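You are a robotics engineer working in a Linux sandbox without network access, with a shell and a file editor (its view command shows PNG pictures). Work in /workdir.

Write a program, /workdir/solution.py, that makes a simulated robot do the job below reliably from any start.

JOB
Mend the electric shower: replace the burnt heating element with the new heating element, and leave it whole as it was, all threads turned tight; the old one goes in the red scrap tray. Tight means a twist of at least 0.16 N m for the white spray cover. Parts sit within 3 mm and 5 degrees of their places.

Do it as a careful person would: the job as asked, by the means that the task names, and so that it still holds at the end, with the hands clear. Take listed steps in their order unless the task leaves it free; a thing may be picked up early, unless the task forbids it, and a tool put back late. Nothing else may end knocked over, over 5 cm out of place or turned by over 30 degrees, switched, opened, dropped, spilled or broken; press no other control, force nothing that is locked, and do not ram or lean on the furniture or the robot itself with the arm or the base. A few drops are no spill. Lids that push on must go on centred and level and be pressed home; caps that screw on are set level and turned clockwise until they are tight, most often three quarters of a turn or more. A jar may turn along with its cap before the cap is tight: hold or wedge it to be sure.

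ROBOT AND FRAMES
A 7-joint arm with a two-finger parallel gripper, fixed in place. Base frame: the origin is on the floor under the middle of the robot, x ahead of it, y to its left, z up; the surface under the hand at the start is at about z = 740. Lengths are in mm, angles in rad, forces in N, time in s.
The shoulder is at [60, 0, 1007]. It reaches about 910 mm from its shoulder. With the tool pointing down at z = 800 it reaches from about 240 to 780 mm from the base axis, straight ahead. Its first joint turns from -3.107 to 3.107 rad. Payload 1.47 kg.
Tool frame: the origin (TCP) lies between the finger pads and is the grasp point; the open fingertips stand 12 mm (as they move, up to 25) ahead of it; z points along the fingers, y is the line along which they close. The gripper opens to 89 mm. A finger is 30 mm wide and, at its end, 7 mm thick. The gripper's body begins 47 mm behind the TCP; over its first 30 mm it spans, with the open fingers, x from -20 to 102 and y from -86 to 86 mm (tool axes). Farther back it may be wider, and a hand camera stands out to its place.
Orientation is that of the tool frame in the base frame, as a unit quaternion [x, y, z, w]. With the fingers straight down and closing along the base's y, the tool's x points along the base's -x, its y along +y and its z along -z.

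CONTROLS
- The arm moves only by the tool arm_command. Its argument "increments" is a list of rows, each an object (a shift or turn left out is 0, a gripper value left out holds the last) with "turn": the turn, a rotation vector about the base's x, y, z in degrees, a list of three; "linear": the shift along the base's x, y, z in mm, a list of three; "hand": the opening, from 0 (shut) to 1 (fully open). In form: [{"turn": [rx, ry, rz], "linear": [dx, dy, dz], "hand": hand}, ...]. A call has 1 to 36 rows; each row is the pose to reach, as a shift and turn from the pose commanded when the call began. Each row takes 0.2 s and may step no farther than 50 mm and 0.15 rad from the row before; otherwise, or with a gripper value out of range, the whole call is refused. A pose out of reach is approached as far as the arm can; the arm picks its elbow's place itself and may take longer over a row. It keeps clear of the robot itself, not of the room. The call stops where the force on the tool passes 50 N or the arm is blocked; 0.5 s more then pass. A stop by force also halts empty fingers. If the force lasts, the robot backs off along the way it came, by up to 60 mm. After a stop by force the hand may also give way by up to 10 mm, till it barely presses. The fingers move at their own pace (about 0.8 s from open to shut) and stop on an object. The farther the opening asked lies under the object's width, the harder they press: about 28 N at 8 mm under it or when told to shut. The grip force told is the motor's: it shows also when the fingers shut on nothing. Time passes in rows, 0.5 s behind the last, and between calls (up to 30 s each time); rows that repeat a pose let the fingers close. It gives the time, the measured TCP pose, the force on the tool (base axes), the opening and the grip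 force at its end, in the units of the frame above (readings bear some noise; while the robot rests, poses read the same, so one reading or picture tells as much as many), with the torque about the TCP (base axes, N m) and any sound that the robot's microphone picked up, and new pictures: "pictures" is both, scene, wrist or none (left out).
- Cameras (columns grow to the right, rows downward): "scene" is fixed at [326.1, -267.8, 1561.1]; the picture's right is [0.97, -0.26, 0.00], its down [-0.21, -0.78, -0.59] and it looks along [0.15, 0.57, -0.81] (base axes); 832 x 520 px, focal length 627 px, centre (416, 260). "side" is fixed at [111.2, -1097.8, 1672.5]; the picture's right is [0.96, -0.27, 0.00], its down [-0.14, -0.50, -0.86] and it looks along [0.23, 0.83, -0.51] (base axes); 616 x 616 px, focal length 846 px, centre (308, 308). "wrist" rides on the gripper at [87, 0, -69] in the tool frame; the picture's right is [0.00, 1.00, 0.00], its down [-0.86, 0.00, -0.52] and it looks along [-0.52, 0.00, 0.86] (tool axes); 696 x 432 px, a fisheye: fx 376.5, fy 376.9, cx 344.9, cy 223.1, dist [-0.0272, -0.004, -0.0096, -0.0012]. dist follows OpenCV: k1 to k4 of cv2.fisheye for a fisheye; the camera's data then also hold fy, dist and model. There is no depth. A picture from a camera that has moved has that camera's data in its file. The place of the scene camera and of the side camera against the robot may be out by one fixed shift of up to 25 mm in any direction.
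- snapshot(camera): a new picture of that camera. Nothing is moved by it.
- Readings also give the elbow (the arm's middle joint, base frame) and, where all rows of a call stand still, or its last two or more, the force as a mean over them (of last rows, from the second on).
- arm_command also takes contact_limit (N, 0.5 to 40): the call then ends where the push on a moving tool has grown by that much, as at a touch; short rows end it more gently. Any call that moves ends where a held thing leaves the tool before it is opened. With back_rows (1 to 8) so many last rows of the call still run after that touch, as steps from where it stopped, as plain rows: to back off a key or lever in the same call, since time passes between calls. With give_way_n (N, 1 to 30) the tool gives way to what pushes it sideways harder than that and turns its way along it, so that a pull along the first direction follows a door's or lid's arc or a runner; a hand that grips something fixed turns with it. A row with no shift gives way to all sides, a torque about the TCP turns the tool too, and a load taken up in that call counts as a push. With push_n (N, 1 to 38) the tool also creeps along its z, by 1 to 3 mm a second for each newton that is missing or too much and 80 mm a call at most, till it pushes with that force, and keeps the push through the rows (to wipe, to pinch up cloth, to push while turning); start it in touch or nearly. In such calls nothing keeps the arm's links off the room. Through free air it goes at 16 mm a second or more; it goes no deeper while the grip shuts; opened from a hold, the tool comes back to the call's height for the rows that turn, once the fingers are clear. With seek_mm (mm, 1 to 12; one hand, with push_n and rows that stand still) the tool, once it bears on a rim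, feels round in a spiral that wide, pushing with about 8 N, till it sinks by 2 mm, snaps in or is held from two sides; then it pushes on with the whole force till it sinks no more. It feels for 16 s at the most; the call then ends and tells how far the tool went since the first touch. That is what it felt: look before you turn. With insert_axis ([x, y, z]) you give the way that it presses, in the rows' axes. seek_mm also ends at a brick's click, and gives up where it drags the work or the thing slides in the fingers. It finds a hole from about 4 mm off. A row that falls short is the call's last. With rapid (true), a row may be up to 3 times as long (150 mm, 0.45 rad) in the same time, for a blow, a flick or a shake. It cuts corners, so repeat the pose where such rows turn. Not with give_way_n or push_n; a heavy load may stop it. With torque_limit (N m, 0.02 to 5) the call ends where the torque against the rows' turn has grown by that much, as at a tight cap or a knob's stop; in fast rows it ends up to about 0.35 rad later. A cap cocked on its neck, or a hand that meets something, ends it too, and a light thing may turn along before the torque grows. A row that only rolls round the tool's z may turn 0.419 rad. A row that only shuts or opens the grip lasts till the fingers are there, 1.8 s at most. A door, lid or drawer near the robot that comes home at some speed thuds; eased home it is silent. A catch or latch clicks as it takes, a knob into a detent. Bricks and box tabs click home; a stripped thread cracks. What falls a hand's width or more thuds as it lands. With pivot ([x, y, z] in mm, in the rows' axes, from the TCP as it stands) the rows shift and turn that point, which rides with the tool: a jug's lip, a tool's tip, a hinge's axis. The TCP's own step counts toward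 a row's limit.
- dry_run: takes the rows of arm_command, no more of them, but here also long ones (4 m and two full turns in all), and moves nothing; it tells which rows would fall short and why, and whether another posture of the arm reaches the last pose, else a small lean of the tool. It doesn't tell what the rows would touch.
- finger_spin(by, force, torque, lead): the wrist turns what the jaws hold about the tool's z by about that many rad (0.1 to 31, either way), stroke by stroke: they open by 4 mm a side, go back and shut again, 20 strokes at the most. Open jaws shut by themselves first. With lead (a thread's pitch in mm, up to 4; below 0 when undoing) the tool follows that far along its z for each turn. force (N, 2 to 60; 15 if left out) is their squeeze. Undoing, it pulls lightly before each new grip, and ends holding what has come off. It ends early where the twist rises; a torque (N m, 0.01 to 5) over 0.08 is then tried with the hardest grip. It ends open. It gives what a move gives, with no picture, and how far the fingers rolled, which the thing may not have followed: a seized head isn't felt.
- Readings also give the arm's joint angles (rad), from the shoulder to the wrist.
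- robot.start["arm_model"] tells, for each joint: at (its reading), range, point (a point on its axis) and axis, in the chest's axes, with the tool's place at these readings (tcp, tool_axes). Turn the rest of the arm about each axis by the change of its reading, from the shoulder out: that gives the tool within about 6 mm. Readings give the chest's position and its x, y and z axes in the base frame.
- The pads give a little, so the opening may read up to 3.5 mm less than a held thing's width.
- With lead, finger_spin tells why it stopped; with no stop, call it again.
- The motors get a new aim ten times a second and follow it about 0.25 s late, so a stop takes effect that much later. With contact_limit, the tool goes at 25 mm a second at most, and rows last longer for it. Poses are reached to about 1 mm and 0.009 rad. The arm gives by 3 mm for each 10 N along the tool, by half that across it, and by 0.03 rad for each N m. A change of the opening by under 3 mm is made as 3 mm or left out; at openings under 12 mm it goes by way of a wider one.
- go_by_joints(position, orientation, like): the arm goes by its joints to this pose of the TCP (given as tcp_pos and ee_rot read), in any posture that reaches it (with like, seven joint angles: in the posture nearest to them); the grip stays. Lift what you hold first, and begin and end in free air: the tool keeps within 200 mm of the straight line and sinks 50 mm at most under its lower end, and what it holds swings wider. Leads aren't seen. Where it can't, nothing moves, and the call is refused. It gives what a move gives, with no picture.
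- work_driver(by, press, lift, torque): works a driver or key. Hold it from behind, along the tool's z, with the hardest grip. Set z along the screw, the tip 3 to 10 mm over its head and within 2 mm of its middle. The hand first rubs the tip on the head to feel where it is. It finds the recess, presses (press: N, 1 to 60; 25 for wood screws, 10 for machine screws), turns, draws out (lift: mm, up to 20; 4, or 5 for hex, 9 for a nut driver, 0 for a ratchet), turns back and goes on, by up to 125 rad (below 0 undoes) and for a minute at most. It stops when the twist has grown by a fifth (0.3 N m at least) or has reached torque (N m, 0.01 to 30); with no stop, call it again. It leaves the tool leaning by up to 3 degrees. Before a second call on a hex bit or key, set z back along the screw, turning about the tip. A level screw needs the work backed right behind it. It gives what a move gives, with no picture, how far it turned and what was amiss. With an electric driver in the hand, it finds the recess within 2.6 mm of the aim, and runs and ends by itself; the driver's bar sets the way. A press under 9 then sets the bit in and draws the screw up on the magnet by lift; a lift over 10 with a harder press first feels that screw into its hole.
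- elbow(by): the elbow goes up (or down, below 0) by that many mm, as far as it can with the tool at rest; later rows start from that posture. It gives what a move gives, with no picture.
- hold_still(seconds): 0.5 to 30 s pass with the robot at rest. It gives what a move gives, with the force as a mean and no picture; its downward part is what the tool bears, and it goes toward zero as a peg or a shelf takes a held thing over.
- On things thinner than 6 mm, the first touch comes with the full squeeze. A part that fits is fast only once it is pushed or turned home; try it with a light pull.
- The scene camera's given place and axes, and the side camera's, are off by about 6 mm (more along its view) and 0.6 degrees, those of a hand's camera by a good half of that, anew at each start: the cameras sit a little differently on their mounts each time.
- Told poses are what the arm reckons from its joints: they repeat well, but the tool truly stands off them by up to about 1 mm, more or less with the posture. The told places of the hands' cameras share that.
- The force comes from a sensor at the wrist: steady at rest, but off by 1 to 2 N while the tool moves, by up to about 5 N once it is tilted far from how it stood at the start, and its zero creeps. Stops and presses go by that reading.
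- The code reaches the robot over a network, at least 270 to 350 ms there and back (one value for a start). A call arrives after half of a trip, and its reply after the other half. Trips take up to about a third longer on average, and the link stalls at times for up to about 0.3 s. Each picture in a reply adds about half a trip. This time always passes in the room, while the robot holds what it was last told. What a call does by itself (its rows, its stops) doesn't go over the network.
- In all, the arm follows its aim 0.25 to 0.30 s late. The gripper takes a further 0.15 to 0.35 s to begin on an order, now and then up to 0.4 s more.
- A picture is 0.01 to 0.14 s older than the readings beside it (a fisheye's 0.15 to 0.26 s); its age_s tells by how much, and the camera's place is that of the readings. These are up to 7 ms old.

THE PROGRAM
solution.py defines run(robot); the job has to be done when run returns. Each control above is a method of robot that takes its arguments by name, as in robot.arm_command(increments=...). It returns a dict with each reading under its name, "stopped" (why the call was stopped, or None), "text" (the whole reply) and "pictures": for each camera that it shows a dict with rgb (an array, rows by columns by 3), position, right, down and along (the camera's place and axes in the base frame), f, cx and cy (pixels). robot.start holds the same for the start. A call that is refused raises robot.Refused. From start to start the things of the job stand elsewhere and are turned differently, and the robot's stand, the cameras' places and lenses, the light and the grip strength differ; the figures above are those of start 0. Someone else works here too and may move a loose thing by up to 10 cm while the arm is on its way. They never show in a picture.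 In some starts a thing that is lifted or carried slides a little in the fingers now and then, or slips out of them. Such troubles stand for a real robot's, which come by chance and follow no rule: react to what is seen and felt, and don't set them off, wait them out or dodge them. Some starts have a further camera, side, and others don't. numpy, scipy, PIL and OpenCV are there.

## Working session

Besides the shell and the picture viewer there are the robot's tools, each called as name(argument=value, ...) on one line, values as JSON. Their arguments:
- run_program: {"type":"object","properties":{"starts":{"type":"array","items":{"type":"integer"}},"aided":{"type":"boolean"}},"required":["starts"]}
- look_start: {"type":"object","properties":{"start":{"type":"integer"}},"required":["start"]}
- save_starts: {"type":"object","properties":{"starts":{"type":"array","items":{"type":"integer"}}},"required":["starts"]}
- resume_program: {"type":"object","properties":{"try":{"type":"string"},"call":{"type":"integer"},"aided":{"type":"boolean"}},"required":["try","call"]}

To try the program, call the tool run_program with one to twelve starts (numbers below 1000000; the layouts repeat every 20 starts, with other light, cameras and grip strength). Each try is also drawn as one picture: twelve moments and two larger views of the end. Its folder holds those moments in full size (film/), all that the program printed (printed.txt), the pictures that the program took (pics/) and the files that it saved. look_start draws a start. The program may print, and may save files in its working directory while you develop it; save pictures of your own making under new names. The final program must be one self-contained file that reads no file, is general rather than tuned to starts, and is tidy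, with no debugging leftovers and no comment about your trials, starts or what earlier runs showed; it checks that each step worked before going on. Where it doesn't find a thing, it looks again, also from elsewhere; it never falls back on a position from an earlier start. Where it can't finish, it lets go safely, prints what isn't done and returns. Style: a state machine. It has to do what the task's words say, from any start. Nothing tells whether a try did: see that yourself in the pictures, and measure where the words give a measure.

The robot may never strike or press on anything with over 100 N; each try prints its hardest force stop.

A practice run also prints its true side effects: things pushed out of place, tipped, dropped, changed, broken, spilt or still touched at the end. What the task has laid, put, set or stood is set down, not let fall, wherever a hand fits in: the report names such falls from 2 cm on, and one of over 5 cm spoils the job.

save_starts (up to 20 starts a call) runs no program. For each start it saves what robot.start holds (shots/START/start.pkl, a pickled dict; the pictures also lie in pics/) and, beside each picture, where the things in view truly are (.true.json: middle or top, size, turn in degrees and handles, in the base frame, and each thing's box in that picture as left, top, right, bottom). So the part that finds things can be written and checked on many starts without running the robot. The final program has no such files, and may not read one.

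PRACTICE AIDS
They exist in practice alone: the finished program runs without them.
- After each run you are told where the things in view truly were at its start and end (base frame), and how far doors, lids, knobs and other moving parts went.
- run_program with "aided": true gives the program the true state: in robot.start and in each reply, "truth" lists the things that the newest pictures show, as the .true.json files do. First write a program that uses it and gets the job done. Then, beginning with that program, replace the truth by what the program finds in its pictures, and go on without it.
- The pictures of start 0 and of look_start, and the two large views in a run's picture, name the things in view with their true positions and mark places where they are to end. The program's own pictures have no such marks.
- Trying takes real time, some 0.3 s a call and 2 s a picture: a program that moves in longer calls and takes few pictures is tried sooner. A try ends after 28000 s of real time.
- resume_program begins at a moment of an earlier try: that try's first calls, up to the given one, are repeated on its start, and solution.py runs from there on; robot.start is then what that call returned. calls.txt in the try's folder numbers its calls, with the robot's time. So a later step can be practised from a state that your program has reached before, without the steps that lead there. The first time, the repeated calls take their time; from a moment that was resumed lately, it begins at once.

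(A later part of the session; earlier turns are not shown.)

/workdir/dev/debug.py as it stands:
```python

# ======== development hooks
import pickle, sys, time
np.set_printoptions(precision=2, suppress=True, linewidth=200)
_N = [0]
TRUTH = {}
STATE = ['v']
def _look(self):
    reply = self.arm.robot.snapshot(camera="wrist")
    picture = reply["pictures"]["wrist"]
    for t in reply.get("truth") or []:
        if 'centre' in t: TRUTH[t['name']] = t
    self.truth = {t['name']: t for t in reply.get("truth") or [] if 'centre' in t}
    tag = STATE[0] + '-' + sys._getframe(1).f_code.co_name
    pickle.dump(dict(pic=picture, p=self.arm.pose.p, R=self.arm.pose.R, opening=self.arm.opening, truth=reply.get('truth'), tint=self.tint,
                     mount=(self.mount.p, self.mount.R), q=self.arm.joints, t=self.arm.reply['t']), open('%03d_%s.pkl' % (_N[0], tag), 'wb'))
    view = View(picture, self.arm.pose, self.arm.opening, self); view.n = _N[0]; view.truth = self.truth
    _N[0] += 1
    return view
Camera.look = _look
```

```bash
cd /workdir/dev; ls -la . src; cat build.sh; cat src/10_base.py src/20_arm.py
```

```text
.:
total 184
drwxr-xr-x 3 agent agent  4096 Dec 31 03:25 .
drwxr-xr-x 8 agent agent  4096 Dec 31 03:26 ..
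-rwxr-xr-x 1 agent agent   343 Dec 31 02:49 build.sh
-rw-r--r-- 1 agent agent  1020 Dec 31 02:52 c1.py
-rw-r--r-- 1 agent agent   492 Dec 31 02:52 c2.py
-rw-r--r-- 1 agent agent   863 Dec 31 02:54 c3.py
-rw-r--r-- 1 agent agent  1926 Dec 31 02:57 c4.py
-rw-r--r-- 1 agent agent  1608 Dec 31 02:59 c5.py
-rw-r--r-- 1 agent agent   661 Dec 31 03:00 c6.py
-rw-r--r-- 1 agent agent   928 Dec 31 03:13 debug.py
-rw-r--r-- 1 agent agent  4401 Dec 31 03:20 debug2.py
-rw-r--r-- 1 agent agent  1074 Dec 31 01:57 e1.py
-rw-r--r-- 1 agent agent   749 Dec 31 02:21 e2.py
-rw-r--r-- 1 agent agent  2024 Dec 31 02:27 e3.py
-rw-r--r-- 1 agent agent  1594 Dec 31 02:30 e4.py
-rw-r--r-- 1 agent agent   841 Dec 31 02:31 e5.py
-rw-r--r-- 1 agent agent  1734 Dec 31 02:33 e6.py
-rw-r--r-- 1 agent agent  1418 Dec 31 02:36 e7.py
-rw-r--r-- 1 agent agent  1953 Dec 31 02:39 e8.py
-rw-r--r-- 1 agent agent   980 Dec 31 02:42 e9.py
-rw-r--r-- 1 agent agent  4709 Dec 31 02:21 explib.py
-rw-r--r-- 1 agent agent   176 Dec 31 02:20 fix6.npy
-rw-r--r-- 1 agent agent  1062 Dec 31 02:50 g1.py
-rw-r--r-- 1 agent agent  3511 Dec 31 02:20 geo.py
-rw-r--r-- 1 agent agent   552 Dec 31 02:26 ik1.py
-rw-r--r-- 1 agent agent   516 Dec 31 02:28 ik2.py
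-rw-r--r-- 1 agent agent   556 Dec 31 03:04 k1.py
-rw-r--r-- 1 agent agent   427 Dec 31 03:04 k2.py
-rw-r--r-- 1 agent agent   231 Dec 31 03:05 k3.py
-rw-r--r-- 1 agent agent  1168 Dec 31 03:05 k4.py
-rw-r--r-- 1 agent agent   489 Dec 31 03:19 k5.py
-rw-r--r-- 1 agent agent 11603 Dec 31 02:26 layouts.pkl
-rw-r--r-- 1 agent agent  1306 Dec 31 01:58 mont.py
-rw-r--r-- 1 agent agent  1797 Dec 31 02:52 off.py
-rwxr-xr-x 1 agent agent   210 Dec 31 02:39 show.sh
drwxr-xr-x 2 agent agent  4096 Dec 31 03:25 src
-rw-r--r-- 1 agent agent   575 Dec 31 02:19 t1.py
-rw-r--r-- 1 agent agent  1945 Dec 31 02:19 t2.py
-rw-r--r-- 1 agent agent  1233 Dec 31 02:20 t3.py
-rw-r--r-- 1 agent agent   292 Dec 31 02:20 t4.py
-rw-r--r-- 1 agent agent   428 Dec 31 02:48 t5.py
-rw-r--r-- 1 agent agent   877 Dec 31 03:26 v1.py

src:
total 80
drwxr-xr-x 2 agent agent  4096 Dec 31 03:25 .
drwxr-xr-x 3 agent agent  4096 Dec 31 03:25 ..
-rw-r--r-- 1 agent agent  3527 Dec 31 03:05 10_base.py
-rw-r--r-- 1 agent agent  7473 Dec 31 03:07 20_arm.py
-rw-r--r-- 1 agent agent  4996 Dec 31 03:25 30_camera.py
-rw-r--r-- 1 agent agent 14831 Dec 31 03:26 40_vision.py
-rw-r--r-- 1 agent agent  7543 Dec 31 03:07 50_plan.py
-rw-r--r-- 1 agent agent  4404 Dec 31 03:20 55_scout.py
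-rw-r--r-- 1 agent agent 17518 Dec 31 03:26 60_job.py
#!/bin/bash
# build.sh final | dev | <experiment files...>
cd /workdir/dev
if [ "$1" = final ]; then cat src/*.py > ../solution.py
elif [ "$1" = dev ]; then cat src/*.py debug.py debug2.py > ../solution.py
else cat src/*.py debug.py "$@" > ../solution.py; fi
python3 -m py_compile ../solution.py && wc -l ../solution.py; rm -rf ../__pycache__
"""Mends the electric shower: cover off, cup off, burnt element into the scrap tray,
new element in, cup on, cover screwed tight.  Everything is found with the wrist camera.

Lengths are in mm and forces in N; headings and tilts are in degrees.
"""
import itertools
from functools import cached_property, lru_cache

import cv2
import numpy as np
from scipy import ndimage
from scipy.optimize import least_squares
from scipy.spatial import ConvexHull
from scipy.spatial.transform import Rotation

X, Y, UP = np.eye(3)


class Trouble(Exception):
    """A step did not work out."""


class Slipped(Trouble):
    """The thing that was held has left the fingers."""


# ---------------------------------------------------------------- geometry

def rotation(vector):
    """Rotation matrix of a rotation vector in rad."""
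    return cv2.Rodrigues(np.asarray(vector, float))[0]


def rotation_vector(matrix):
    return Rotation.from_matrix(matrix).as_rotvec()


def turn(axis, degrees):
    return rotation(np.asarray(axis) * np.radians(degrees))


def direction(heading):
    return turn(UP, heading) @ X


def heading_of(vector):
    return float(np.degrees(np.arctan2(vector[1], vector[0])))


def wrap(degrees):
    return (degrees + 180.0) % 360.0 - 180.0


def level_distance(a, b):
    return float(np.hypot(a[0] - b[0], a[1] - b[1]))


def tilt_of(axis):
    """Angle between a unit vector and the vertical."""
    return float(np.degrees(np.arccos(np.clip(axis[2], -1, 1))))


class Pose:
    """A place p and axes R.  `pose @ other` chains two poses, `pose @ points` carries points."""

    def __init__(self, p, R=np.eye(3)):
        self.p, self.R = np.array(p, float), np.array(R, float)

    def __matmul__(self, other):
        if isinstance(other, Pose):
            return Pose(self.p + self.R @ other.p, self.R @ other.R)
        return np.asarray(other, float) @ self.R.T + self.p

    def inverse(self):
        return Pose(-self.R.T @ self.p, self.R.T)

    def shifted(self, shift):
        return Pose(self.p + shift, self.R)

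    def at_height(self, z):
        return Pose([self.p[0], self.p[1], z], self.R)

    def nudged(self, step):
        """Shifted by step[:3] and turned about its origin by the rotation vector step[3:]."""
        return Pose(self.p + step[:3], rotation(step[3:6]) @ self.R)

    def step_to(self, other):
        return np.r_[other.p - self.p, rotation_vector(other.R @ self.R.T)]


def hand_axes(heading, pitch=0.0, lean=0.0):
    """Tool axes with the camera on the side `heading` and the fingers down, then pitched
    towards that side and leant across it."""
    return turn(UP, heading) @ turn(X, lean) @ turn(Y, -pitch) @ np.diag([1.0, -1.0, -1.0])


def hand_with(point_in_hand, place, axes):
    """The tool pose with these axes that brings a point of the tool frame to a place."""
    return Pose(np.asarray(place) - axes @ np.asarray(point_in_hand), axes)


def straight_way(start, goal, pace=40.0):
    """Poses from a start (left out) to a goal, at most `pace` mm and 8 degrees apart."""
    step = start.step_to(goal)
    count = int(max(np.linalg.norm(step[:3]) / pace, np.linalg.norm(step[3:]) / 0.14)) + 1
    return [start.nudged(step * index / count) for index in range(1, count + 1)]


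def box_corners(low, high):
    return np.array(list(itertools.product(*zip(low, high))), float)


def circle(radius, z, count=36):
    angle = np.arange(count) * 2 * np.pi / count
    return np.c_[radius * np.cos(angle), radius * np.sin(angle), np.full(count, float(z))]


# ---------------------------------------------------------------- the arm

OPEN = 89.0
FINGER_HALF_WIDTH = 15.0


def fingertip(opening):
    """How far the fingertips stand ahead of the TCP at an opening."""
    return float(np.interp(opening, [0, 22, 40, 60, OPEN], [22.0, 22.5, 21.7, 18.7, 9.6]))


def finger_boxes(opening):
    """Boxes (low corner, high corner) in the tool frame that hold the fingers and their links."""
    tip, inner = fingertip(opening), opening / 2
    steps = [(0, 7, 0, 17), (0, 11, 17, 40), (0, 17, 40, 50), (0, 30, 50, 60)]
    return [(np.array([-FINGER_HALF_WIDTH, min(ys), tip - back]), np.array([FINGER_HALF_WIDTH, max(ys), tip - front]))
            for near, far, front, back in steps
            for ys in ((inner + near, inner + far), (-inner - near, -inner - far))]


class Kinematics:
    """Forward and inverse kinematics from the arm model that the robot tells."""

    def __init__(self, start):
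        model = start["arm_model"]
        chest = Pose(start["chest position"], np.array(start["chest axes"]).T)
        self.zero = np.array(model["at"])
        self.points = chest @ model["point"]
        self.axes = np.array(model["axis"]) @ chest.R.T
        self.axes /= np.linalg.norm(self.axes, axis=1, keepdims=True)
        self.tool = chest @ Pose(model["tcp"], np.array(model["tool_axes"]).T)
        self.shoulder = self.points[1]
        self.low, self.high = np.array(model["range"]).T + [[0.15], [-0.15]]
        self.low[[3, 5]] = 0.7, -0.7        # the elbow stays bent, the hand off the forearm
        self.high[[3, 5]] = 2.95, 2.4

    def bearing(self, place):
        """Heading from the shoulder to a place."""
        return heading_of(np.asarray(place) - self.shoulder)

    def forward(self, q):
        """The tool's pose, and a point and the axis of each joint."""
        R, shift, points, axes = np.eye(3), np.zeros(3), [], []
        for point, axis, angle in zip(self.points, self.axes, q - self.zero):
            points.append(R @ point + shift)
            axes.append(R @ axis)
            R = R @ rotation(axis * angle)
            shift = points[-1] - R @ point
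        return Pose(shift, R) @ self.tool, np.array(points), np.array(axes)

    def solve(self, goal, seed):
        """Joint angles near the seed, with its swing of the elbow, that reach a pose; or None."""
        q, free = np.array(seed, float), [0, 1, 3, 4, 5, 6]
        for _ in range(40):
            tool, points, axes = self.forward(q)
            error = tool.step_to(goal) / [300, 300, 300, 1, 1, 1]
            if np.linalg.norm(error) < 1e-3:
                return q
            jacobian = np.c_[np.cross(axes, tool.p - points) / 300, axes].T[:, free]
            step = jacobian.T @ np.linalg.solve(jacobian @ jacobian.T + 1e-3 * np.eye(6), error)
            q[free] += step * min(1.0, 0.4 / np.abs(step).max())
        return None

    def allowed(self, q):
        return q is not None and bool(np.all((q > self.low) & (q < self.high)))

    def follow(self, q, *goals):
        """Joint angles at the end of the straight ways from a posture through some poses; or None."""
        for goal in goals:
            for pose in straight_way(self.forward(q)[0], goal, pace=80.0):
                q = self.solve(pose, q)
                if not self.allowed(q):
                    return None
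        return q

    def joint_way(self, first, last):
        """The tool's poses as the joints go evenly from one posture to another."""
        return [self.forward(q)[0] for q in np.linspace(first, last, int(np.abs(last - first).max() / 0.1) + 2)]

    def posture(self, goal, *then):
        """An elbow-up posture for a pose, from which the further poses lie straight on; or None."""
        if np.linalg.norm(goal @ [0, 0, -247] - self.shoulder) > 722:
            return None
        bearing = self.bearing(goal.p)
        roll = np.radians(wrap(bearing - heading_of(np.cross(goal.R[:, 1], -UP))))
        for twist in (0.0, -1.2, 1.2):
            q = self.solve(goal, [np.radians(bearing), 0.4, 0, 1.7, twist, 1.0, roll - twist])
            if q is None:
                continue
            q[[4, 6]] = np.radians(wrap(np.degrees(q[[4, 6]])))
            if self.allowed(q) and self.follow(q, *then) is not None:
                return q
        return None


class Arm:
    """The robot's controls in terms of absolute poses."""

    def __init__(self, robot):
        self.robot = robot
        self.kinematics = Kinematics(robot.start)
        self.holding = False
        self.read(robot.start)
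        self.aim = self.pose

    def read(self, reply):
        self.reply = reply
        self.pose = Pose(reply["tcp_pos"], Rotation.from_quat(reply["ee_rot"]).as_matrix())
        self.joints = np.array(reply["joint angles"], float)
        self.opening = float(reply["opening"])
        self.force = np.array(reply.get("mean force", reply["force"]), float)

    def check_hold(self):
        if self.holding and self.opening < 6:
            self.holding = False
            raise Slipped("the fingers are empty")

    def trace(self, poses, opening=None, **limits):
        """Goes through poses, one a row.  With a contact or torque limit, tells whether that ended it."""
        for first in range(0, len(poses), 20):
            part = poses[first:first + 20]
            rows = [{"linear": step[:3].tolist(), "turn": np.degrees(step[3:]).tolist()}
                    for step in map(self.aim.step_to, part)]
            if opening is not None:
                rows[0]["hand"] = opening / OPEN
            self.read(self.robot.arm_command(increments=rows, **limits))
            stopped, short = self.reply["stopped"] or "", "out of reach" in self.reply["text"]
            self.aim = self.pose if stopped or short else part[-1]
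            self.check_hold()
            if limits and "asked" in stopped:
                return True
            if stopped or short:
                raise Trouble("a move fell short: " + (stopped or "out of reach"))
        return False

    def move(self, goal, pace=40.0, rest=0, **options):
        return self.trace(straight_way(self.aim, goal, pace) + [goal] * rest, **options)

    def shift(self, shift, **options):
        return self.move(self.aim.shifted(shift), **options)

    def lower(self, goal, limit=8.0):
        """Goes straight to a pose near things, where nothing should be met."""
        start = self.aim
        if self.move(goal, pace=5.0, contact_limit=limit):
            self.move(start)
            raise Trouble("something is in the way")

    def settle(self, goal, within=0.4):
        """Goes to a pose in free air and works off the error that the readings show."""
        self.move(goal, rest=1)
        for _ in range(4):
            error = goal.p - self.pose.p
            if np.linalg.norm(error) <= within:
                break
            self.shift(0.7 * error, rest=1)

    def grip(self, opening):
        self.holding = False
        self.move(self.aim, opening=opening, rest=2)

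    def bear(self, force, seconds=1.0, **options):
        """Pushes along the tool with a force."""
        self.read(self.robot.arm_command(increments=[{}] * round(seconds / 0.2), push_n=force, **options))
        self.aim = self.pose
        self.check_hold()

    def spin(self, **options):
        self.holding = False
        self.read(self.robot.finger_spin(**options))
        self.aim = self.pose
        return self.reply["text"]
```

```bash
cd /workdir/dev; cat src/30_camera.py src/40_vision.py
```

```text
# ---------------------------------------------------------------- the wrist camera

class Camera:
    """The wrist camera: its place on the tool and the tint of the table in its pictures."""

    def __init__(self, arm):
        self.arm = arm
        picture = arm.robot.start["pictures"]["wrist"]
        axes = np.array([picture["right"], picture["down"], picture["along"]]).T
        self.mount = arm.pose.inverse() @ Pose(picture["position"], Rotation.from_matrix(axes).as_matrix())
        self.tint = table_tint(picture["rgb"])

    def look(self):
        picture = self.arm.robot.snapshot(camera="wrist")["pictures"]["wrist"]
        return View(picture, self.arm.pose, self.arm.opening, self)

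    def aimed(self, target, distance, heading, pitch):
        """The tool pose in which the camera looks at a target from a distance."""
        return hand_with(self.mount @ [0, 0, distance], target, hand_axes(heading, pitch))


class View:
    """One fisheye picture with the pose of the tool that took it."""

    def __init__(self, picture, hand, opening, camera):
        self.rgb, self.hand, self.opening, self.camera = picture["rgb"], hand, opening, camera
        self.focal = np.array([picture["f"], picture["fy"]])
        self.centre = np.array([picture["cx"], picture["cy"]])
        self.bend = np.r_[np.asarray(picture["dist"])[::-1], 1.0]

    @property
    def eye(self):
        return self.hand @ self.camera.mount

    def project(self, points):
        local = self.eye.inverse() @ points
        radius = np.linalg.norm(local[..., :2], axis=-1) + 1e-9
        angle = np.minimum(np.arctan2(radius, local[..., 2]), 1.3)
        return local[..., :2] * (angle * np.polyval(self.bend, angle ** 2) / radius)[..., None] * self.focal + self.centre

    def ray(self, pixels):
        flat = (np.asarray(pixels, float) - self.centre) / self.focal
        bent = np.linalg.norm(flat, axis=-1) + 1e-9
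        angle = bent
        for _ in range(12):
            angle = bent / np.polyval(self.bend, angle ** 2)
        return np.concatenate([flat * (np.sin(angle) / bent)[..., None], np.cos(angle)[..., None]], -1) @ self.eye.R.T

    def hit(self, pixels, frame):
        """Where the rays of pixels meet the xy plane of a frame from above, in that frame."""
        rays, origin = self.ray(pixels) @ frame.R, frame.inverse() @ self.eye.p
        return origin - rays * (origin[2] / np.minimum(rays[..., 2], -1e-3))[..., None]

    def resample(self, image, points):
        """A picture-sized array as seen at a grid of points; 0 outside the picture."""
        return cv2.remap(image, self.project(points).astype(np.float32), None, cv2.INTER_LINEAR)

    @cached_property
    def colour(self):
        """Redness, blueness and brightness of each pixel, as logarithms, 0 on the table."""
        return np.moveaxis(log_colour(self.rgb) - self.camera.tint, 2, 0)

    @cached_property
    def kinds(self):
        """How much each pixel looks like each material, from 0 to 1."""
        red, blue, light = self.colour
        neutral = ramp(red, 0.08, 0.18) * ramp(red, 0.42, 0.34) * ramp(blue, -0.2, -0.05)
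        return {"table": ramp(red, 0.17, 0.11) * ramp(abs(blue), 0.24, 0.16) * ramp(light, -1.5, -1.2),
                "pale": neutral * ramp(light, -0.45, 0.05),
                "white": neutral * ramp(light, 0.3, 0.5),
                "brass": ramp(blue, -0.22, -0.5) * ramp(red, 0.15, 0.3),
                "wood": ramp(red, 0.2, 0.38) * ramp(red, 0.85, 0.7) * ramp(blue, 0.04, -0.06),
                "red": ramp(red, 0.45, 0.75) * ramp(blue, -0.15, -0.05),
                "blue": ramp(blue - red, 0.12, 0.36),
                "sooty": ramp(red, 0.1, 0.2) * ramp(red, 0.75, 0.55) * ramp(light, 0.0, -0.3)}

    @cached_property
    def clear(self):
        """1 on the pixels that neither the fingers nor the rim of the lens hide."""
        rows, columns = np.indices(self.rgb.shape[:2])
        mask = (np.hypot(columns - self.centre[0], rows - self.centre[1]) < 0.95 * self.focal[0]).astype(np.float32)
        for low, high in finger_boxes(self.opening):
            outline = self.project(self.hand @ box_corners(low - 0.7, high + 0.7))
            cv2.fillConvexPoly(mask, cv2.convexHull(outline.round().astype(np.int32)), 0.0)
        return mask


def ramp(value, zero, one):
    return np.clip((value - zero) / (one - zero), 0, 1).astype(np.float32)


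def log_colour(rgb):
    level = np.log(cv2.GaussianBlur(rgb.astype(np.float32), (0, 0), 0.8) + 4)
    return np.dstack([level[..., 0] - level[..., 1], level[..., 2] - level[..., 1], level.mean(2)])


def table_tint(rgb):
    """The commonest colour of a picture taken over the table."""
    colours = log_colour(rgb)[::3, ::3].reshape(-1, 3)
    colours = colours[(colours[:, 2] > 3.3) & (colours[:, 0] < -0.05)]
    tint = np.median(colours, axis=0)
    for reach in (0.15, 0.08):
        tint = np.median(colours[np.linalg.norm(colours[:, :2] - tint[:2], axis=1) < reach], axis=0)
    return tint


# ---------------------------------------------------------------- finding things by their outlines

def cylinder(radius, bottom, top, y=0.0):
    return np.vstack([circle(radius, bottom), circle(radius, top)]) + y * Y


class Shape:
    """A thing as convex parts, each with the material that it shows (None: any other).

    `lying` is its pose when it rests on a surface at the origin, turned to heading 0;
    `headings` are the turns about the vertical at which it looks different.
    """

    def __init__(self, name, parts, lying=Pose(0 * UP), headings=(0,)):
        self.name, self.parts, self.lying, self.headings = name, parts, lying, headings
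        self.kinds = sorted({kind for kind, _ in parts if kind})
        self.points = np.vstack([points for _, points in parts])
        self.radius = float(np.linalg.norm(self.points, axis=1).max())

    def paint(self, project, pose, size, eye):
        """The share of each material in each pixel of a square picture, as seen from the eye."""
        canvas = np.zeros((3 * size, 3 * size, 3), np.uint8)
        parts = [(kind, pose @ points) for kind, points in self.parts]
        for kind, points in sorted(parts, key=lambda part: -np.linalg.norm(part[1].mean(0) - eye)):
            outline = cv2.convexHull(((3 * project(points) + 1) * 16).round().astype(np.int32))
            cv2.fillConvexPoly(canvas, outline, [255 * (kind == other) for other in self.kinds], shift=4)
        shares = cv2.resize(canvas, (size, size), interpolation=cv2.INTER_AREA)
        return shares[..., :len(self.kinds)].astype(np.float32) / 255


# An element's z runs from its pins to its head, its y along the row of pins.
ELEMENT_HALF, ELEMENT_RADIUS, PIN_ROW = 27.0, 9.0, (-8.0, 0.0, 8.0)
HEAD, COLLAR = box_corners([-7, -10, 15], [7, 10, 27]), box_corners([-7, -13, -19], [7, 13, -14])
PINS = [("brass", cylinder(1.5, -ELEMENT_HALF, -19, y)) for y in PIN_ROW]
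NEW_ELEMENT, BURNT_ELEMENT = (
    Shape(name, [(kind, HEAD), (kind, cylinder(8.3, -14, 15)), (kind, COLLAR)] + PINS,
          Pose(ELEMENT_RADIUS * UP, turn(Y, -90)), range(0, 360, 15))
    for name, kind in (("new heating element", "pale"), ("burnt heating element", "sooty")))
PLUG = Shape("pins", [(kind, points + 23 * UP) for kind, points in PINS + [(None, COLLAR)]])
CUP_RADIUS, CUP_HEIGHT = 25.0, 62.0
CUP = Shape("blue cup", [("blue", cylinder(CUP_RADIUS, -CUP_HEIGHT / 2, CUP_HEIGHT / 2))], Pose(CUP_HEIGHT / 2 * UP))
# The cover's origin lies in the plane of its outer ring of spray holes.
COVER_RADIUS, COVER_SKIRT, KNOB_RADIUS, KNOB_TOP = 56.5, 77.0, 20.0, 18.0
COVER = Shape("spray cover", [(None, cylinder(COVER_RADIUS, -COVER_SKIRT, -5)), ("white", cylinder(52, -1, 0)),
                              (None, cylinder(KNOB_RADIUS, 2, KNOB_TOP))], Pose(COVER_SKIRT * UP))
TRAY = Shape("scrap tray", [("red", box_corners([-64, -44, -14], [64, 44, 14]))], Pose(14 * UP), range(0, 180, 10))
BOARD = Shape("element board", [("wood", box_corners([-65, -25, -9], [65, 25, 9]))], Pose(9 * UP), range(0, 180, 10))
# The shower's origin lies on its axis at the height of the table; its pipe points along its x.
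SOCKET_TOP, ELEMENT_SEAT, CUP_SEAT, COVER_SEAT = 79.0, 98.0, 101.0, 139.0
BASE = [("wood", box_corners([-65, -85, 0], [105, 85, 16])), ("wood", box_corners([-18, -75, 16], [18, 75, 43]))]
SHOWER = Shape("shower", BASE + [(None, cylinder(COVER_RADIUS, 35, COVER_SEAT))], headings=range(0, 360, 6))
SHOWER_BODY = Shape("shower body", BASE + [(None, cylinder(COVER_RADIUS, 16, SOCKET_TOP)),
                                           (None, box_corners([0, -15, 16], [115, 15, 62]))])

SLIDE = np.eye(6)[:2]
SHIFT = np.eye(6)[:3]


def swivel(axis, lever, offset=0 * UP):
    """The turn about an axis that moves a point at that lever by 1 mm, for a thing that is offset from the axis."""
    return np.r_[np.cross(axis, offset), axis][None] / lever


class Patch:
    """A straightened cut-out of a view round the place where a shape is expected."""

    def __init__(self, view, shape, centre, margin=14.0):
        self.shape, self.eye = shape, view.eye.p
        self.distance = np.linalg.norm(centre - self.eye)
        along = (centre - self.eye) / self.distance
        right = np.cross(view.eye.R[:, 1], along)
        right /= np.linalg.norm(right)
        self.axes = np.c_[right, np.cross(along, right), along]
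        self.scale = max(self.distance / view.focal[0], shape.radius / 70)
        self.size = int(2 * (shape.radius + margin) / self.scale)
        offsets = (np.moveaxis(np.indices((self.size, self.size))[::-1], 0, 2) - (self.size - 1) / 2) * self.scale
        grid = centre + offsets @ self.axes[:, :2].T
        self.clear = view.resample(view.clear, grid)[..., None]
        self.seen = np.dstack([view.resample(view.kinds[kind], grid) for kind in shape.kinds])

    def project(self, points):
        local = (points - self.eye) @ self.axes
        return local[:, :2] * self.distance / np.maximum(local[:, 2:], 10) / self.scale + (self.size - 1) / 2

    def painted(self, pose):
        return self.shape.paint(self.project, pose, self.size, self.eye)

    def mismatch(self, pose, blur):
        return cv2.GaussianBlur((self.painted(pose) - self.seen) * self.clear, (0, 0), blur).ravel()

    def overlap(self, pose):
        """Areas of the intersection and the union of the painted shape with what is seen near it."""
        painted = self.painted(pose)
        near = ndimage.maximum_filter(painted.max(2), 2 * int(4 / self.scale) + 1)[..., None] * self.clear
        return (np.minimum(painted, self.seen) * near).sum(), (np.maximum(painted, self.seen) * near).sum()


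def fit_shape(views, shape, guess, freedoms, stiffness=0.02, blurs=(5, 2.5, 1.2)):
    """Moves a shape from a guess along its freedoms till it covers what the views show.

    Gives the pose and how well it agrees, from 0 to 1.  The stiffness holds each freedom at the guess.
    """
    amounts, prior = np.zeros(len(freedoms)), np.diag(np.broadcast_to(stiffness, len(freedoms)))
    pose, patches = guess, []
    for blur in blurs:
        patches = [Patch(view, shape, pose.p) for view in views]
        probe = 0.5 * blur * min(patch.scale for patch in patches)

        def mismatch(at):
            return np.concatenate([patch.mismatch(guess.nudged(at @ freedoms), blur) for patch in patches])

        for _ in range(5):
            slopes = np.array([mismatch(amounts + step) - mismatch(amounts - step)
                               for step in probe * np.eye(len(freedoms))]) / (2 * probe)
            step = np.linalg.solve(slopes @ slopes.T + prior, -slopes @ mismatch(amounts) - prior @ amounts)
            amounts += np.clip(step, -6 * probe, 6 * probe)
            if np.abs(step).max() < 0.1 * probe:
                break
        pose = guess.nudged(amounts @ freedoms)
    shared, union = np.sum([patch.overlap(pose) for patch in patches], axis=0)
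    return pose, float(shared / max(union, 30.0))


def search(view, shape, surface, cell=2.0):
    """Places where a shape may lie on a surface (a grid of points), as (score, pose)."""
    top = max((shape.lying @ points)[:, 2].max() for kind, points in shape.parts if kind)
    grid = surface + 0.9 * top * UP
    clear = view.resample(view.clear, grid)
    seen = [view.resample(view.kinds[kind], grid) * clear for kind in shape.kinds]
    size = 2 * int(shape.radius / cell) + 13
    scores = []
    for heading in shape.headings:
        painted = shape.paint(lambda points: points[:, 1::-1] / cell + size // 2,
                              Pose(0 * UP, turn(UP, heading)) @ shape.lying, size, 1e4 * UP)
        score = 0.0
        for inside, image in zip(np.moveaxis(painted, 2, 0), seen):
            around = ndimage.maximum_filter(inside, 11) - ndimage.maximum_filter(inside, 3)
            weight = np.sqrt(inside.sum()) / np.sqrt(painted.sum((0, 1))).sum()
            score = score + weight * cv2.filter2D(image, -1, inside / inside.sum() - around / around.sum())
        scores.append(score)
    best = np.max(scores, axis=0)
    peaks = np.argwhere((best > 0.3) & (best == ndimage.maximum_filter(best, size // 2)))
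    return [(float(best[i, j]),
             Pose(surface[i, j], turn(UP, shape.headings[np.argmax([score[i, j] for score in scores])])) @ shape.lying)
            for i, j in peaks]


# ---------------------------------------------------------------- the cover's spray holes

RINGS = ((30.0, 2.0, 16), (38.0, 1.0, 22), (46.0, 0.0, 28))        # radius, height, holes
SPRAY_HOLES = np.vstack([circle(*ring) for ring in RINGS])


def dark_dots(view):
    """Middles of the small dark dots on a light ground, in pixels."""
    grey = cv2.GaussianBlur(view.rgb.astype(np.float32).mean(2), (0, 0), 1.0)
    ground = cv2.morphologyEx(grey, cv2.MORPH_CLOSE, cv2.getStructuringElement(cv2.MORPH_ELLIPSE, (13, 13)))
    depth = (ground - grey) / np.maximum(ground, 60) * view.clear
    labels, _ = ndimage.label(depth > 0.12)
    dots = []
    for label, window in enumerate(ndimage.find_objects(labels), 1):
        weight = np.where(labels[window] == label, depth[window] - 0.1, 0)
        if max(weight.shape) <= 15 and (weight > 0).sum() >= 4 and weight.max() > 0.08:
            row, column = ndimage.center_of_mass(weight)
            dots.append([window[1].start + column, window[0].start + row])
    return np.array(dots).reshape(-1, 2)


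def pair_holes(view, dots, pose, within):
    """The dots that lie within so many mm of a spray hole, and those holes."""
    gaps = np.linalg.norm(dots[:, None] - view.project(pose @ SPRAY_HOLES), axis=2)
    close = gaps.min(1) * np.linalg.norm(pose.p - view.eye.p) / view.focal[0] < within
    return dots[close], SPRAY_HOLES[gaps.argmin(1)[close]]


def fit_cover(view, guess, level=True):
    """The cover's pose from its spray holes near a guess, with the dots and holes that were paired; or None."""
    dots = dark_dots(view)
    dots = dots[np.linalg.norm(view.hit(dots, guess), axis=1) < 70]
    if len(dots) < 16:
        return None
    # First the axis, where most dots fall on the three rings; then the turn about it.
    shifts = np.array(list(itertools.product(np.arange(-14, 15.0), np.arange(-14, 15.0), [0])))
    radii = np.array([ring[0] for ring in RINGS])
    votes = []
    for rise in np.arange(-15, 16, 3.0):
        flat = view.hit(dots, guess @ Pose((rise + 1) * UP))
        off = np.abs(np.linalg.norm(flat - shifts[:, None], axis=2)[..., None] - radii).min(2)
        count = np.exp(-off ** 2).sum(1)
        votes.append((count.max(), *(shifts[count.argmax()] + rise * UP)))
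    pose = guess @ Pose(max(votes)[1:])
    pose = max((pose @ Pose(0 * UP, turn(UP, angle)) for angle in np.arange(0, 180, 1.0)),
               key=lambda turned: len(pair_holes(view, dots, turned, 1.6)[0]))
    freedoms = np.eye(6)[[0, 1, 2, 5]] if level else np.eye(6)
    for within in (3.0, 2.0, 1.0):
        pixels, holes = pair_holes(view, dots, pose, within)
        if len(pixels) < max(16, 0.55 * len(dots)):
            return None
        fit = least_squares(lambda x: (view.project(pose.nudged(x @ freedoms) @ holes) - pixels).ravel(),
                            np.zeros(len(freedoms)), loss="soft_l1", f_scale=0.5, x_scale="jac")
        pose = pose.nudged(fit.x @ freedoms)
    return pose, pixels, holes


def calibrate(camera, views, guess, height):
    """Corrects the camera's place on the tool from several views of the cover at a known height.

    Gives the cover's pose."""
    told, sightings = camera.mount, []
    for view in views:
        found = fit_cover(view, guess)
        if found and len(found[1]) >= 30:
            pose, pixels, holes = found
            if sightings and pose.R[:, 0] @ sightings[0][1].R[:, 0] < 0:    # the holes repeat after half a turn
                holes = holes * [-1, -1, 1]
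            sightings.append((view, pose, pixels, holes))
    if len(sightings) < 6:
        raise Trouble("the spray holes were not seen from enough sides")
    start = sightings[0][1].at_height(height)

    def cover(x):
        return start.nudged(np.r_[x[:2], 0, 0, 0, x[2]])

    def errors(x):
        camera.mount = told.nudged(x[3:])
        misses = [(view.project(cover(x) @ holes) - pixels).ravel() for view, _, pixels, holes in sightings]
        return np.concatenate(misses + [x[3:6] / 10, x[6:] / 0.02])

    fit = least_squares(errors, np.zeros(9), loss="soft_l1", f_scale=0.5, x_scale="jac")
    if np.median(np.abs(errors(fit.x))) > 1.5:
        camera.mount = told
        raise Trouble("the views of the cover disagree")
    return cover(fit.x)



def measure(views, shape, guess):
    """The pose of a thing that rests near a guess, or None if the views don't show it there."""
    if shape is COVER:
        found = fit_cover(views[-1], guess)
        return found and found[0]
    freedoms = SLIDE if len(shape.headings) == 1 else np.vstack([SLIDE, swivel(UP, shape.radius)])
    pose, agreement = fit_shape(views, shape, guess, freedoms)
    return pose if agreement > (0.5 if "brass" in shape.kinds else 0.7) else None


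def measure_held(view, shape, in_hand):
    """The pose in the tool frame of the held cover or cup, or None if the view doesn't show it."""
    hand, guess = view.hand, view.hand @ in_hand
    if shape is COVER:
        found = fit_cover(view, guess, level=False)
        return found and hand.inverse() @ found[0]
    freedoms = np.vstack([np.c_[hand.R.T[[0, 2]], np.zeros((2, 3))], swivel(hand.R[:, 1], 40, guess.p - hand @ (6 * UP))])
    pose, agreement = fit_shape([view], shape, guess, freedoms, stiffness=(30, 0.1, 0.1))
    return hand.inverse() @ pose if agreement > 0.8 else None


# ---------------------------------------------------------------- pins and socket

def find_pins(view, element):
    """The middle of the tips of the held element's pins, near those of an expected pose; or None."""
    expected = element @ Pose(-23 * UP)
    patch = Patch(view, PLUG, expected.p)
    guesses = [expected.shifted(patch.axes @ [across, down, 0]) for across in (-2, 0, 2) for down in range(-12, 13, 2)]
    guess = min(guesses, key=lambda pose: np.square(patch.mismatch(pose, 2.0)).sum())
    pose, agreement = fit_shape([view], PLUG, guess, SHIFT, blurs=(2.5, 1.5))
    return pose @ (-4 * UP) if agreement > 0.4 else None


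def find_socket(view, socket):
    """The pose of the socket's top from its three holes, near an expected pose; or None."""
    dots = view.hit(dark_dots(view), socket)
    dots = dots[(np.abs(dots[:, 0]) < 6) & (np.abs(dots[:, 1]) < 13)]
    rows = [np.array(row) for row in itertools.combinations(dots[dots[:, 1].argsort()], 3)]
    misses = [np.abs(row - row.mean(0) - np.outer(PIN_ROW, Y)).max() for row in rows]
    if not rows or min(misses) > 1.2:
        return None
    return socket @ Pose(rows[int(np.argmin(misses))].mean(0))
```

```bash
cd /workdir/dev; cat src/50_plan.py src/55_scout.py
```

```text
# ---------------------------------------------------------------- what stands on the table

class Solid:
    """The upright prism under a convex part."""

    def __init__(self, points):
        self.sides, self.top = ConvexHull(points[:, :2]).equations, points[:, 2].max()

    def gaps(self, points):
        return np.maximum((points[..., :2] @ self.sides[:, :2].T + self.sides[:, 2]).max(-1), points[..., 2] - self.top)


class Bench:
    """The table, the known things on it, and the patches that no picture showed bare."""

    CELL, CORNER, CELLS = 4.0, np.array([100.0, -950.0]), (225, 475)
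    TALL, LEAN = 272.0, 0.2     # whatever is unknown counts as a leaflet that tall, leaning back by that slope

    def __init__(self, height):
        self.height = height
        self.poses, self.solids = {}, {}
        self.table = np.ones(self.CELLS, bool)
        self.gap_to_unknown = np.zeros(self.CELLS)

    def put(self, shape, pose):
        self.poses[shape] = pose
        self.solids[shape] = [Solid(pose @ points) for _, points in shape.parts]

    def take(self, shape):
        self.poses.pop(shape, None)
        self.solids.pop(shape, None)

    def surface(self, corner=CORNER, cells=CELLS, cell=CELL):
        """A grid of points on the table."""
        level = corner + np.moveaxis(np.indices(cells), 0, 2) * cell
        return np.dstack([level, np.full(cells, self.height)])

    def lookup(self, chart, points):
        cells = np.clip(((points[..., :2] - self.CORNER) / self.CELL).round().astype(int), 0, np.array(self.CELLS) - 1)
        return chart[cells[..., 0], cells[..., 1]]

    def gaps(self, points, skip=()):
        """How far points are from the known things."""
        gaps = [solid.gaps(points) for shape, solids in self.solids.items() if shape not in skip for solid in solids]
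        return np.min(gaps + [np.full(points.shape[:-1], 1e3)], axis=0)

    def chart(self, views):
        grid = self.surface()
        bare = np.max([view.resample(view.kinds["table"] * view.clear, grid) for view in views], axis=0) > 0.6
        patches, _ = ndimage.label(ndimage.binary_opening(bare | (self.gaps(grid) < 14), iterations=3))
        self.table = patches == np.bincount(patches[patches > 0]).argmax()
        self.table |= ~ndimage.binary_opening(~self.table, np.ones((9, 9)), border_value=1)
        unknown = ~self.table
        unknown[:int(np.median(self.table.argmax(0)[self.table.any(0)])) + 6] = False      # before the front edge
        self.gap_to_unknown = ndimage.distance_transform_edt(~unknown) * self.CELL

    def clearance(self, points, skip=()):
        """The least gap between points and all that stands on the table."""
        above = points[:, 2] - self.height
        unknown = np.maximum(self.lookup(self.gap_to_unknown, points - np.outer(above, self.LEAN * X)), above - self.TALL)
        return float(np.minimum(unknown, self.gaps(points, skip)).min())

    def spots(self, near, room):
        """Free places on the table, the best first: with so much room round them, and near a place."""
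        grid = self.surface()[::5, ::5].reshape(-1, 3)
        free = np.minimum(self.lookup(ndimage.distance_transform_edt(self.table) * self.CELL, grid), self.gaps(grid))
        merit = np.minimum(free, room) - 0.2 * np.linalg.norm(grid - near, axis=1)
        return [grid[index] for index in np.argsort(-merit)[:400] if free[index] > 0.55 * room]


# ---------------------------------------------------------------- getting about

def box_surface(low, high, spacing):
    edges = [np.linspace(a, b, int((b - a) / spacing) + 2) for a, b in zip(low, high)]
    points = np.array(list(itertools.product(*edges)))
    return points[np.any((points == low) | (points == high), axis=1)]


HAND_BODY = np.vstack([box_surface([-20, -86, -77], [102, 86, -47], 24), box_surface([62, -25, -95], [112, 25, -47], 24),
                       box_surface([-75, -30, -135], [-35, 30, -85], 24)]
                      + [circle(52, z, 12) for z in range(-290, -79, 35)])


@lru_cache(maxsize=None)
def finger_points(opening):
    return np.vstack([box_surface(low, high, 9) for low, high in finger_boxes(opening)])


class Pilot:
    """Takes the hand, and what it holds, from place to place without meeting anything."""

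    MARGIN = 14.0

    def __init__(self, arm, camera, bench):
        self.arm, self.camera, self.bench, self.kinematics = arm, camera, bench, arm.kinematics
        self.load = np.zeros((0, 3))

    def clearance(self, pose):
        points = pose @ np.vstack([HAND_BODY, finger_points(round(self.arm.opening)), self.load])
        return min(self.bench.clearance(points), points[:, 2].min() - self.bench.height)

    def can_work(self, pose, opening, skip=(), margin=4.0):
        """Whether the hand fits into a pose down among things."""
        body = pose @ HAND_BODY
        return (min(self.bench.clearance(body), body[:, 2].min() - self.bench.height) >= 9
                and self.bench.clearance(pose @ finger_points(opening), skip) >= margin)

    def ways(self, goal, then):
        """Ways to a pose, the lowest first: straight, or as the joints would go if the wrist has to turn over."""
        kinematics, start = self.kinematics, self.arm.aim
        posture = kinematics.posture(goal, *then)
        heights = np.arange(min(start.p[2], goal.p[2]), self.bench.height + 420, 20)
        for by_joints, height in itertools.product((False, True), heights):
            first, last = start.at_height(max(height, start.p[2])), goal.at_height(max(height, goal.p[2]))
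            if not by_joints:
                way = [first] + straight_way(first, last)
            else:
                ends = kinematics.follow(self.arm.joints, first), posture if posture is None else kinematics.follow(posture, last)
                if ends[0] is None or ends[1] is None:
                    continue
                way = [first] + kinematics.joint_way(*ends)[1:-1] + [last]
            if all(self.clearance(pose) >= self.MARGIN for pose in way) and (
                    by_joints or kinematics.follow(self.arm.joints, first, last, goal, *then) is not None):
                yield way

    def travel(self, goal, *then):
        """Goes to a pose, in a posture from which the further poses lie straight on."""
        way = next(self.ways(goal, then), None)
        if way is None:
            raise Trouble("there is no free way for the hand")
        corners = [self.arm.aim] + way + [goal]
        self.arm.trace([pose for a, b in zip(corners, corners[1:]) if np.abs(a.step_to(b)).max() > 1e-3
                        for pose in straight_way(a, b)] + [goal])

    def viewpoint(self, target, distance, side=0.0, pitch=31.0):
        """A free pose for a look at a target, as near as may be to one asked; or None."""
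        for extra, swing, tip in itertools.product((0, 60, 140), (0, 40, -40, 90, -90), (0, -16, 16, -31, 30)):
            pose = self.camera.aimed(target, distance + extra, self.kinematics.bearing(target) + side + swing, pitch + tip)
            if self.clearance(pose) >= self.MARGIN and self.kinematics.posture(pose) is not None:
                return pose
        return None

    def look_at(self, target, distance, side=0.0, pitch=31.0):
        """A view of a target from above; `side` is the camera's heading, counted from the arm's."""
        pose = self.viewpoint(target, distance, side, pitch)
        if pose is None:
            raise Trouble("a place cannot be looked at")
        self.travel(pose)
        return self.camera.look()


# ---------------------------------------------------------------- looking for things

class Scout:
    """Finds the shower and the loose things, and enters them on the bench."""

    def __init__(self, pilot):
        self.pilot, self.camera, self.bench = pilot, pilot.camera, pilot.bench
        self.views = []

    def sweep(self, side=0.0):
        """Views of the whole table from high up."""
        kinematics = self.pilot.kinematics
        foot = np.r_[kinematics.shoulder[:2], self.bench.height]
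        bearings = (-32, 8, 45) if kinematics.bearing(self.pilot.arm.pose.p) < 8 else (45, 8, -32)
        return [self.pilot.look_at(foot + 520 * direction(bearing), 500, side) for bearing in bearings]

    def candidates(self, shape, views, around=None, rise=0.0):
        """Likely poses of a thing, the best first: all over the table, or round a place."""
        corner, cells = (Bench.CORNER, 2 * np.array(Bench.CELLS)) if around is None else (around[:2] - 200, (200, 200))
        surface = self.bench.surface(corner, cells, 2.0) + rise * UP
        table, poses = ndimage.binary_fill_holes(self.bench.table), []
        for _, pose in sorted((hit for view in views for hit in search(view, shape, surface)), key=lambda hit: -hit[0]):
            if self.bench.lookup(table, pose.p) and all(level_distance(pose.p, other.p) > 20 for other in poses):
                poses.append(pose)
        return poses[:4]

    def spot(self, shape, views, around=None):
        """Enters a thing on the bench if the views show it, and gives its pose; or None."""
        for guess in self.candidates(shape, views, around):
            pose = measure(views, shape, guess)
            if pose:
                self.bench.put(shape, pose)
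                return pose
        return None

    def find(self, shape):
        """The pose of a loose thing: it is looked for where it was last, then all over the table."""
        for side in (0, 50):
            for place in self.places(shape, side):
                pose = self.spot(shape, [self.pilot.look_at(place, 300, side)], around=place)
                if pose:
                    return pose
        self.bench.take(shape)
        raise Trouble(f"the {shape.name} was not found")

    def places(self, shape, side):
        if shape in self.bench.poses:
            yield self.bench.poses[shape].p
        for pose in self.candidates(shape, self.sweep(side)):
            if self.pilot.viewpoint(pose.p, 300, side):
                yield pose.p

    def survey(self, side):
        """Finds the shower and charts the table.  Gives the shower's pose."""
        views = self.sweep(side)
        for guess in self.candidates(COVER, views, rise=COVER_SEAT - COVER_SKIRT):
            views.append(self.pilot.look_at(guess.p, 280, side))
            cover = measure(views, COVER, guess)
            if cover:
                self.views = views + [self.pilot.look_at(cover.p + [x, y, -COVER_SEAT], 430, side)
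                                      for x, y in ((-130, -170), (-130, 170), (10, 170))]
                return self.chart(cover)
        raise Trouble("the shower was not found")

    def calibrate(self, height):
        """Corrects the camera on the cover, whose height is known, and charts the table anew."""
        cover = self.bench.poses[COVER].at_height(height)
        self.views += [self.pilot.look_at(cover.p, distance, side, pitch) for distance, side, pitch in (
            (170, 0, 25), (150, 90, 0), (160, 140, -5), (250, 70, 15),
            (250, -70, 15), (160, -140, -5), (150, -90, 0), (150, 0, 0))]
        return self.chart(calibrate(self.camera, self.views, cover, height))

    def chart(self, cover):
        foot = cover.p - COVER_SEAT * UP
        wide = [view for view in self.views if view.eye.p[2] > foot[2] + 350]
        patches = [Patch(view, SHOWER, foot) for view in wide]
        guess = max((Pose(foot, turn(UP, heading)) for heading in SHOWER.headings),
                    key=lambda pose: sum(patch.overlap(pose)[0] for patch in patches))
        shower, _ = fit_shape(wide, SHOWER, guess, swivel(UP, 100))
        self.bench.height = foot[2]
        self.bench.put(SHOWER_BODY, shower)
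        self.bench.put(COVER, cover)
        self.bench.chart(self.views)
        for shape in (TRAY, BOARD, NEW_ELEMENT):
            self.spot(shape, wide)
        self.bench.chart(self.views)
        return shower
```

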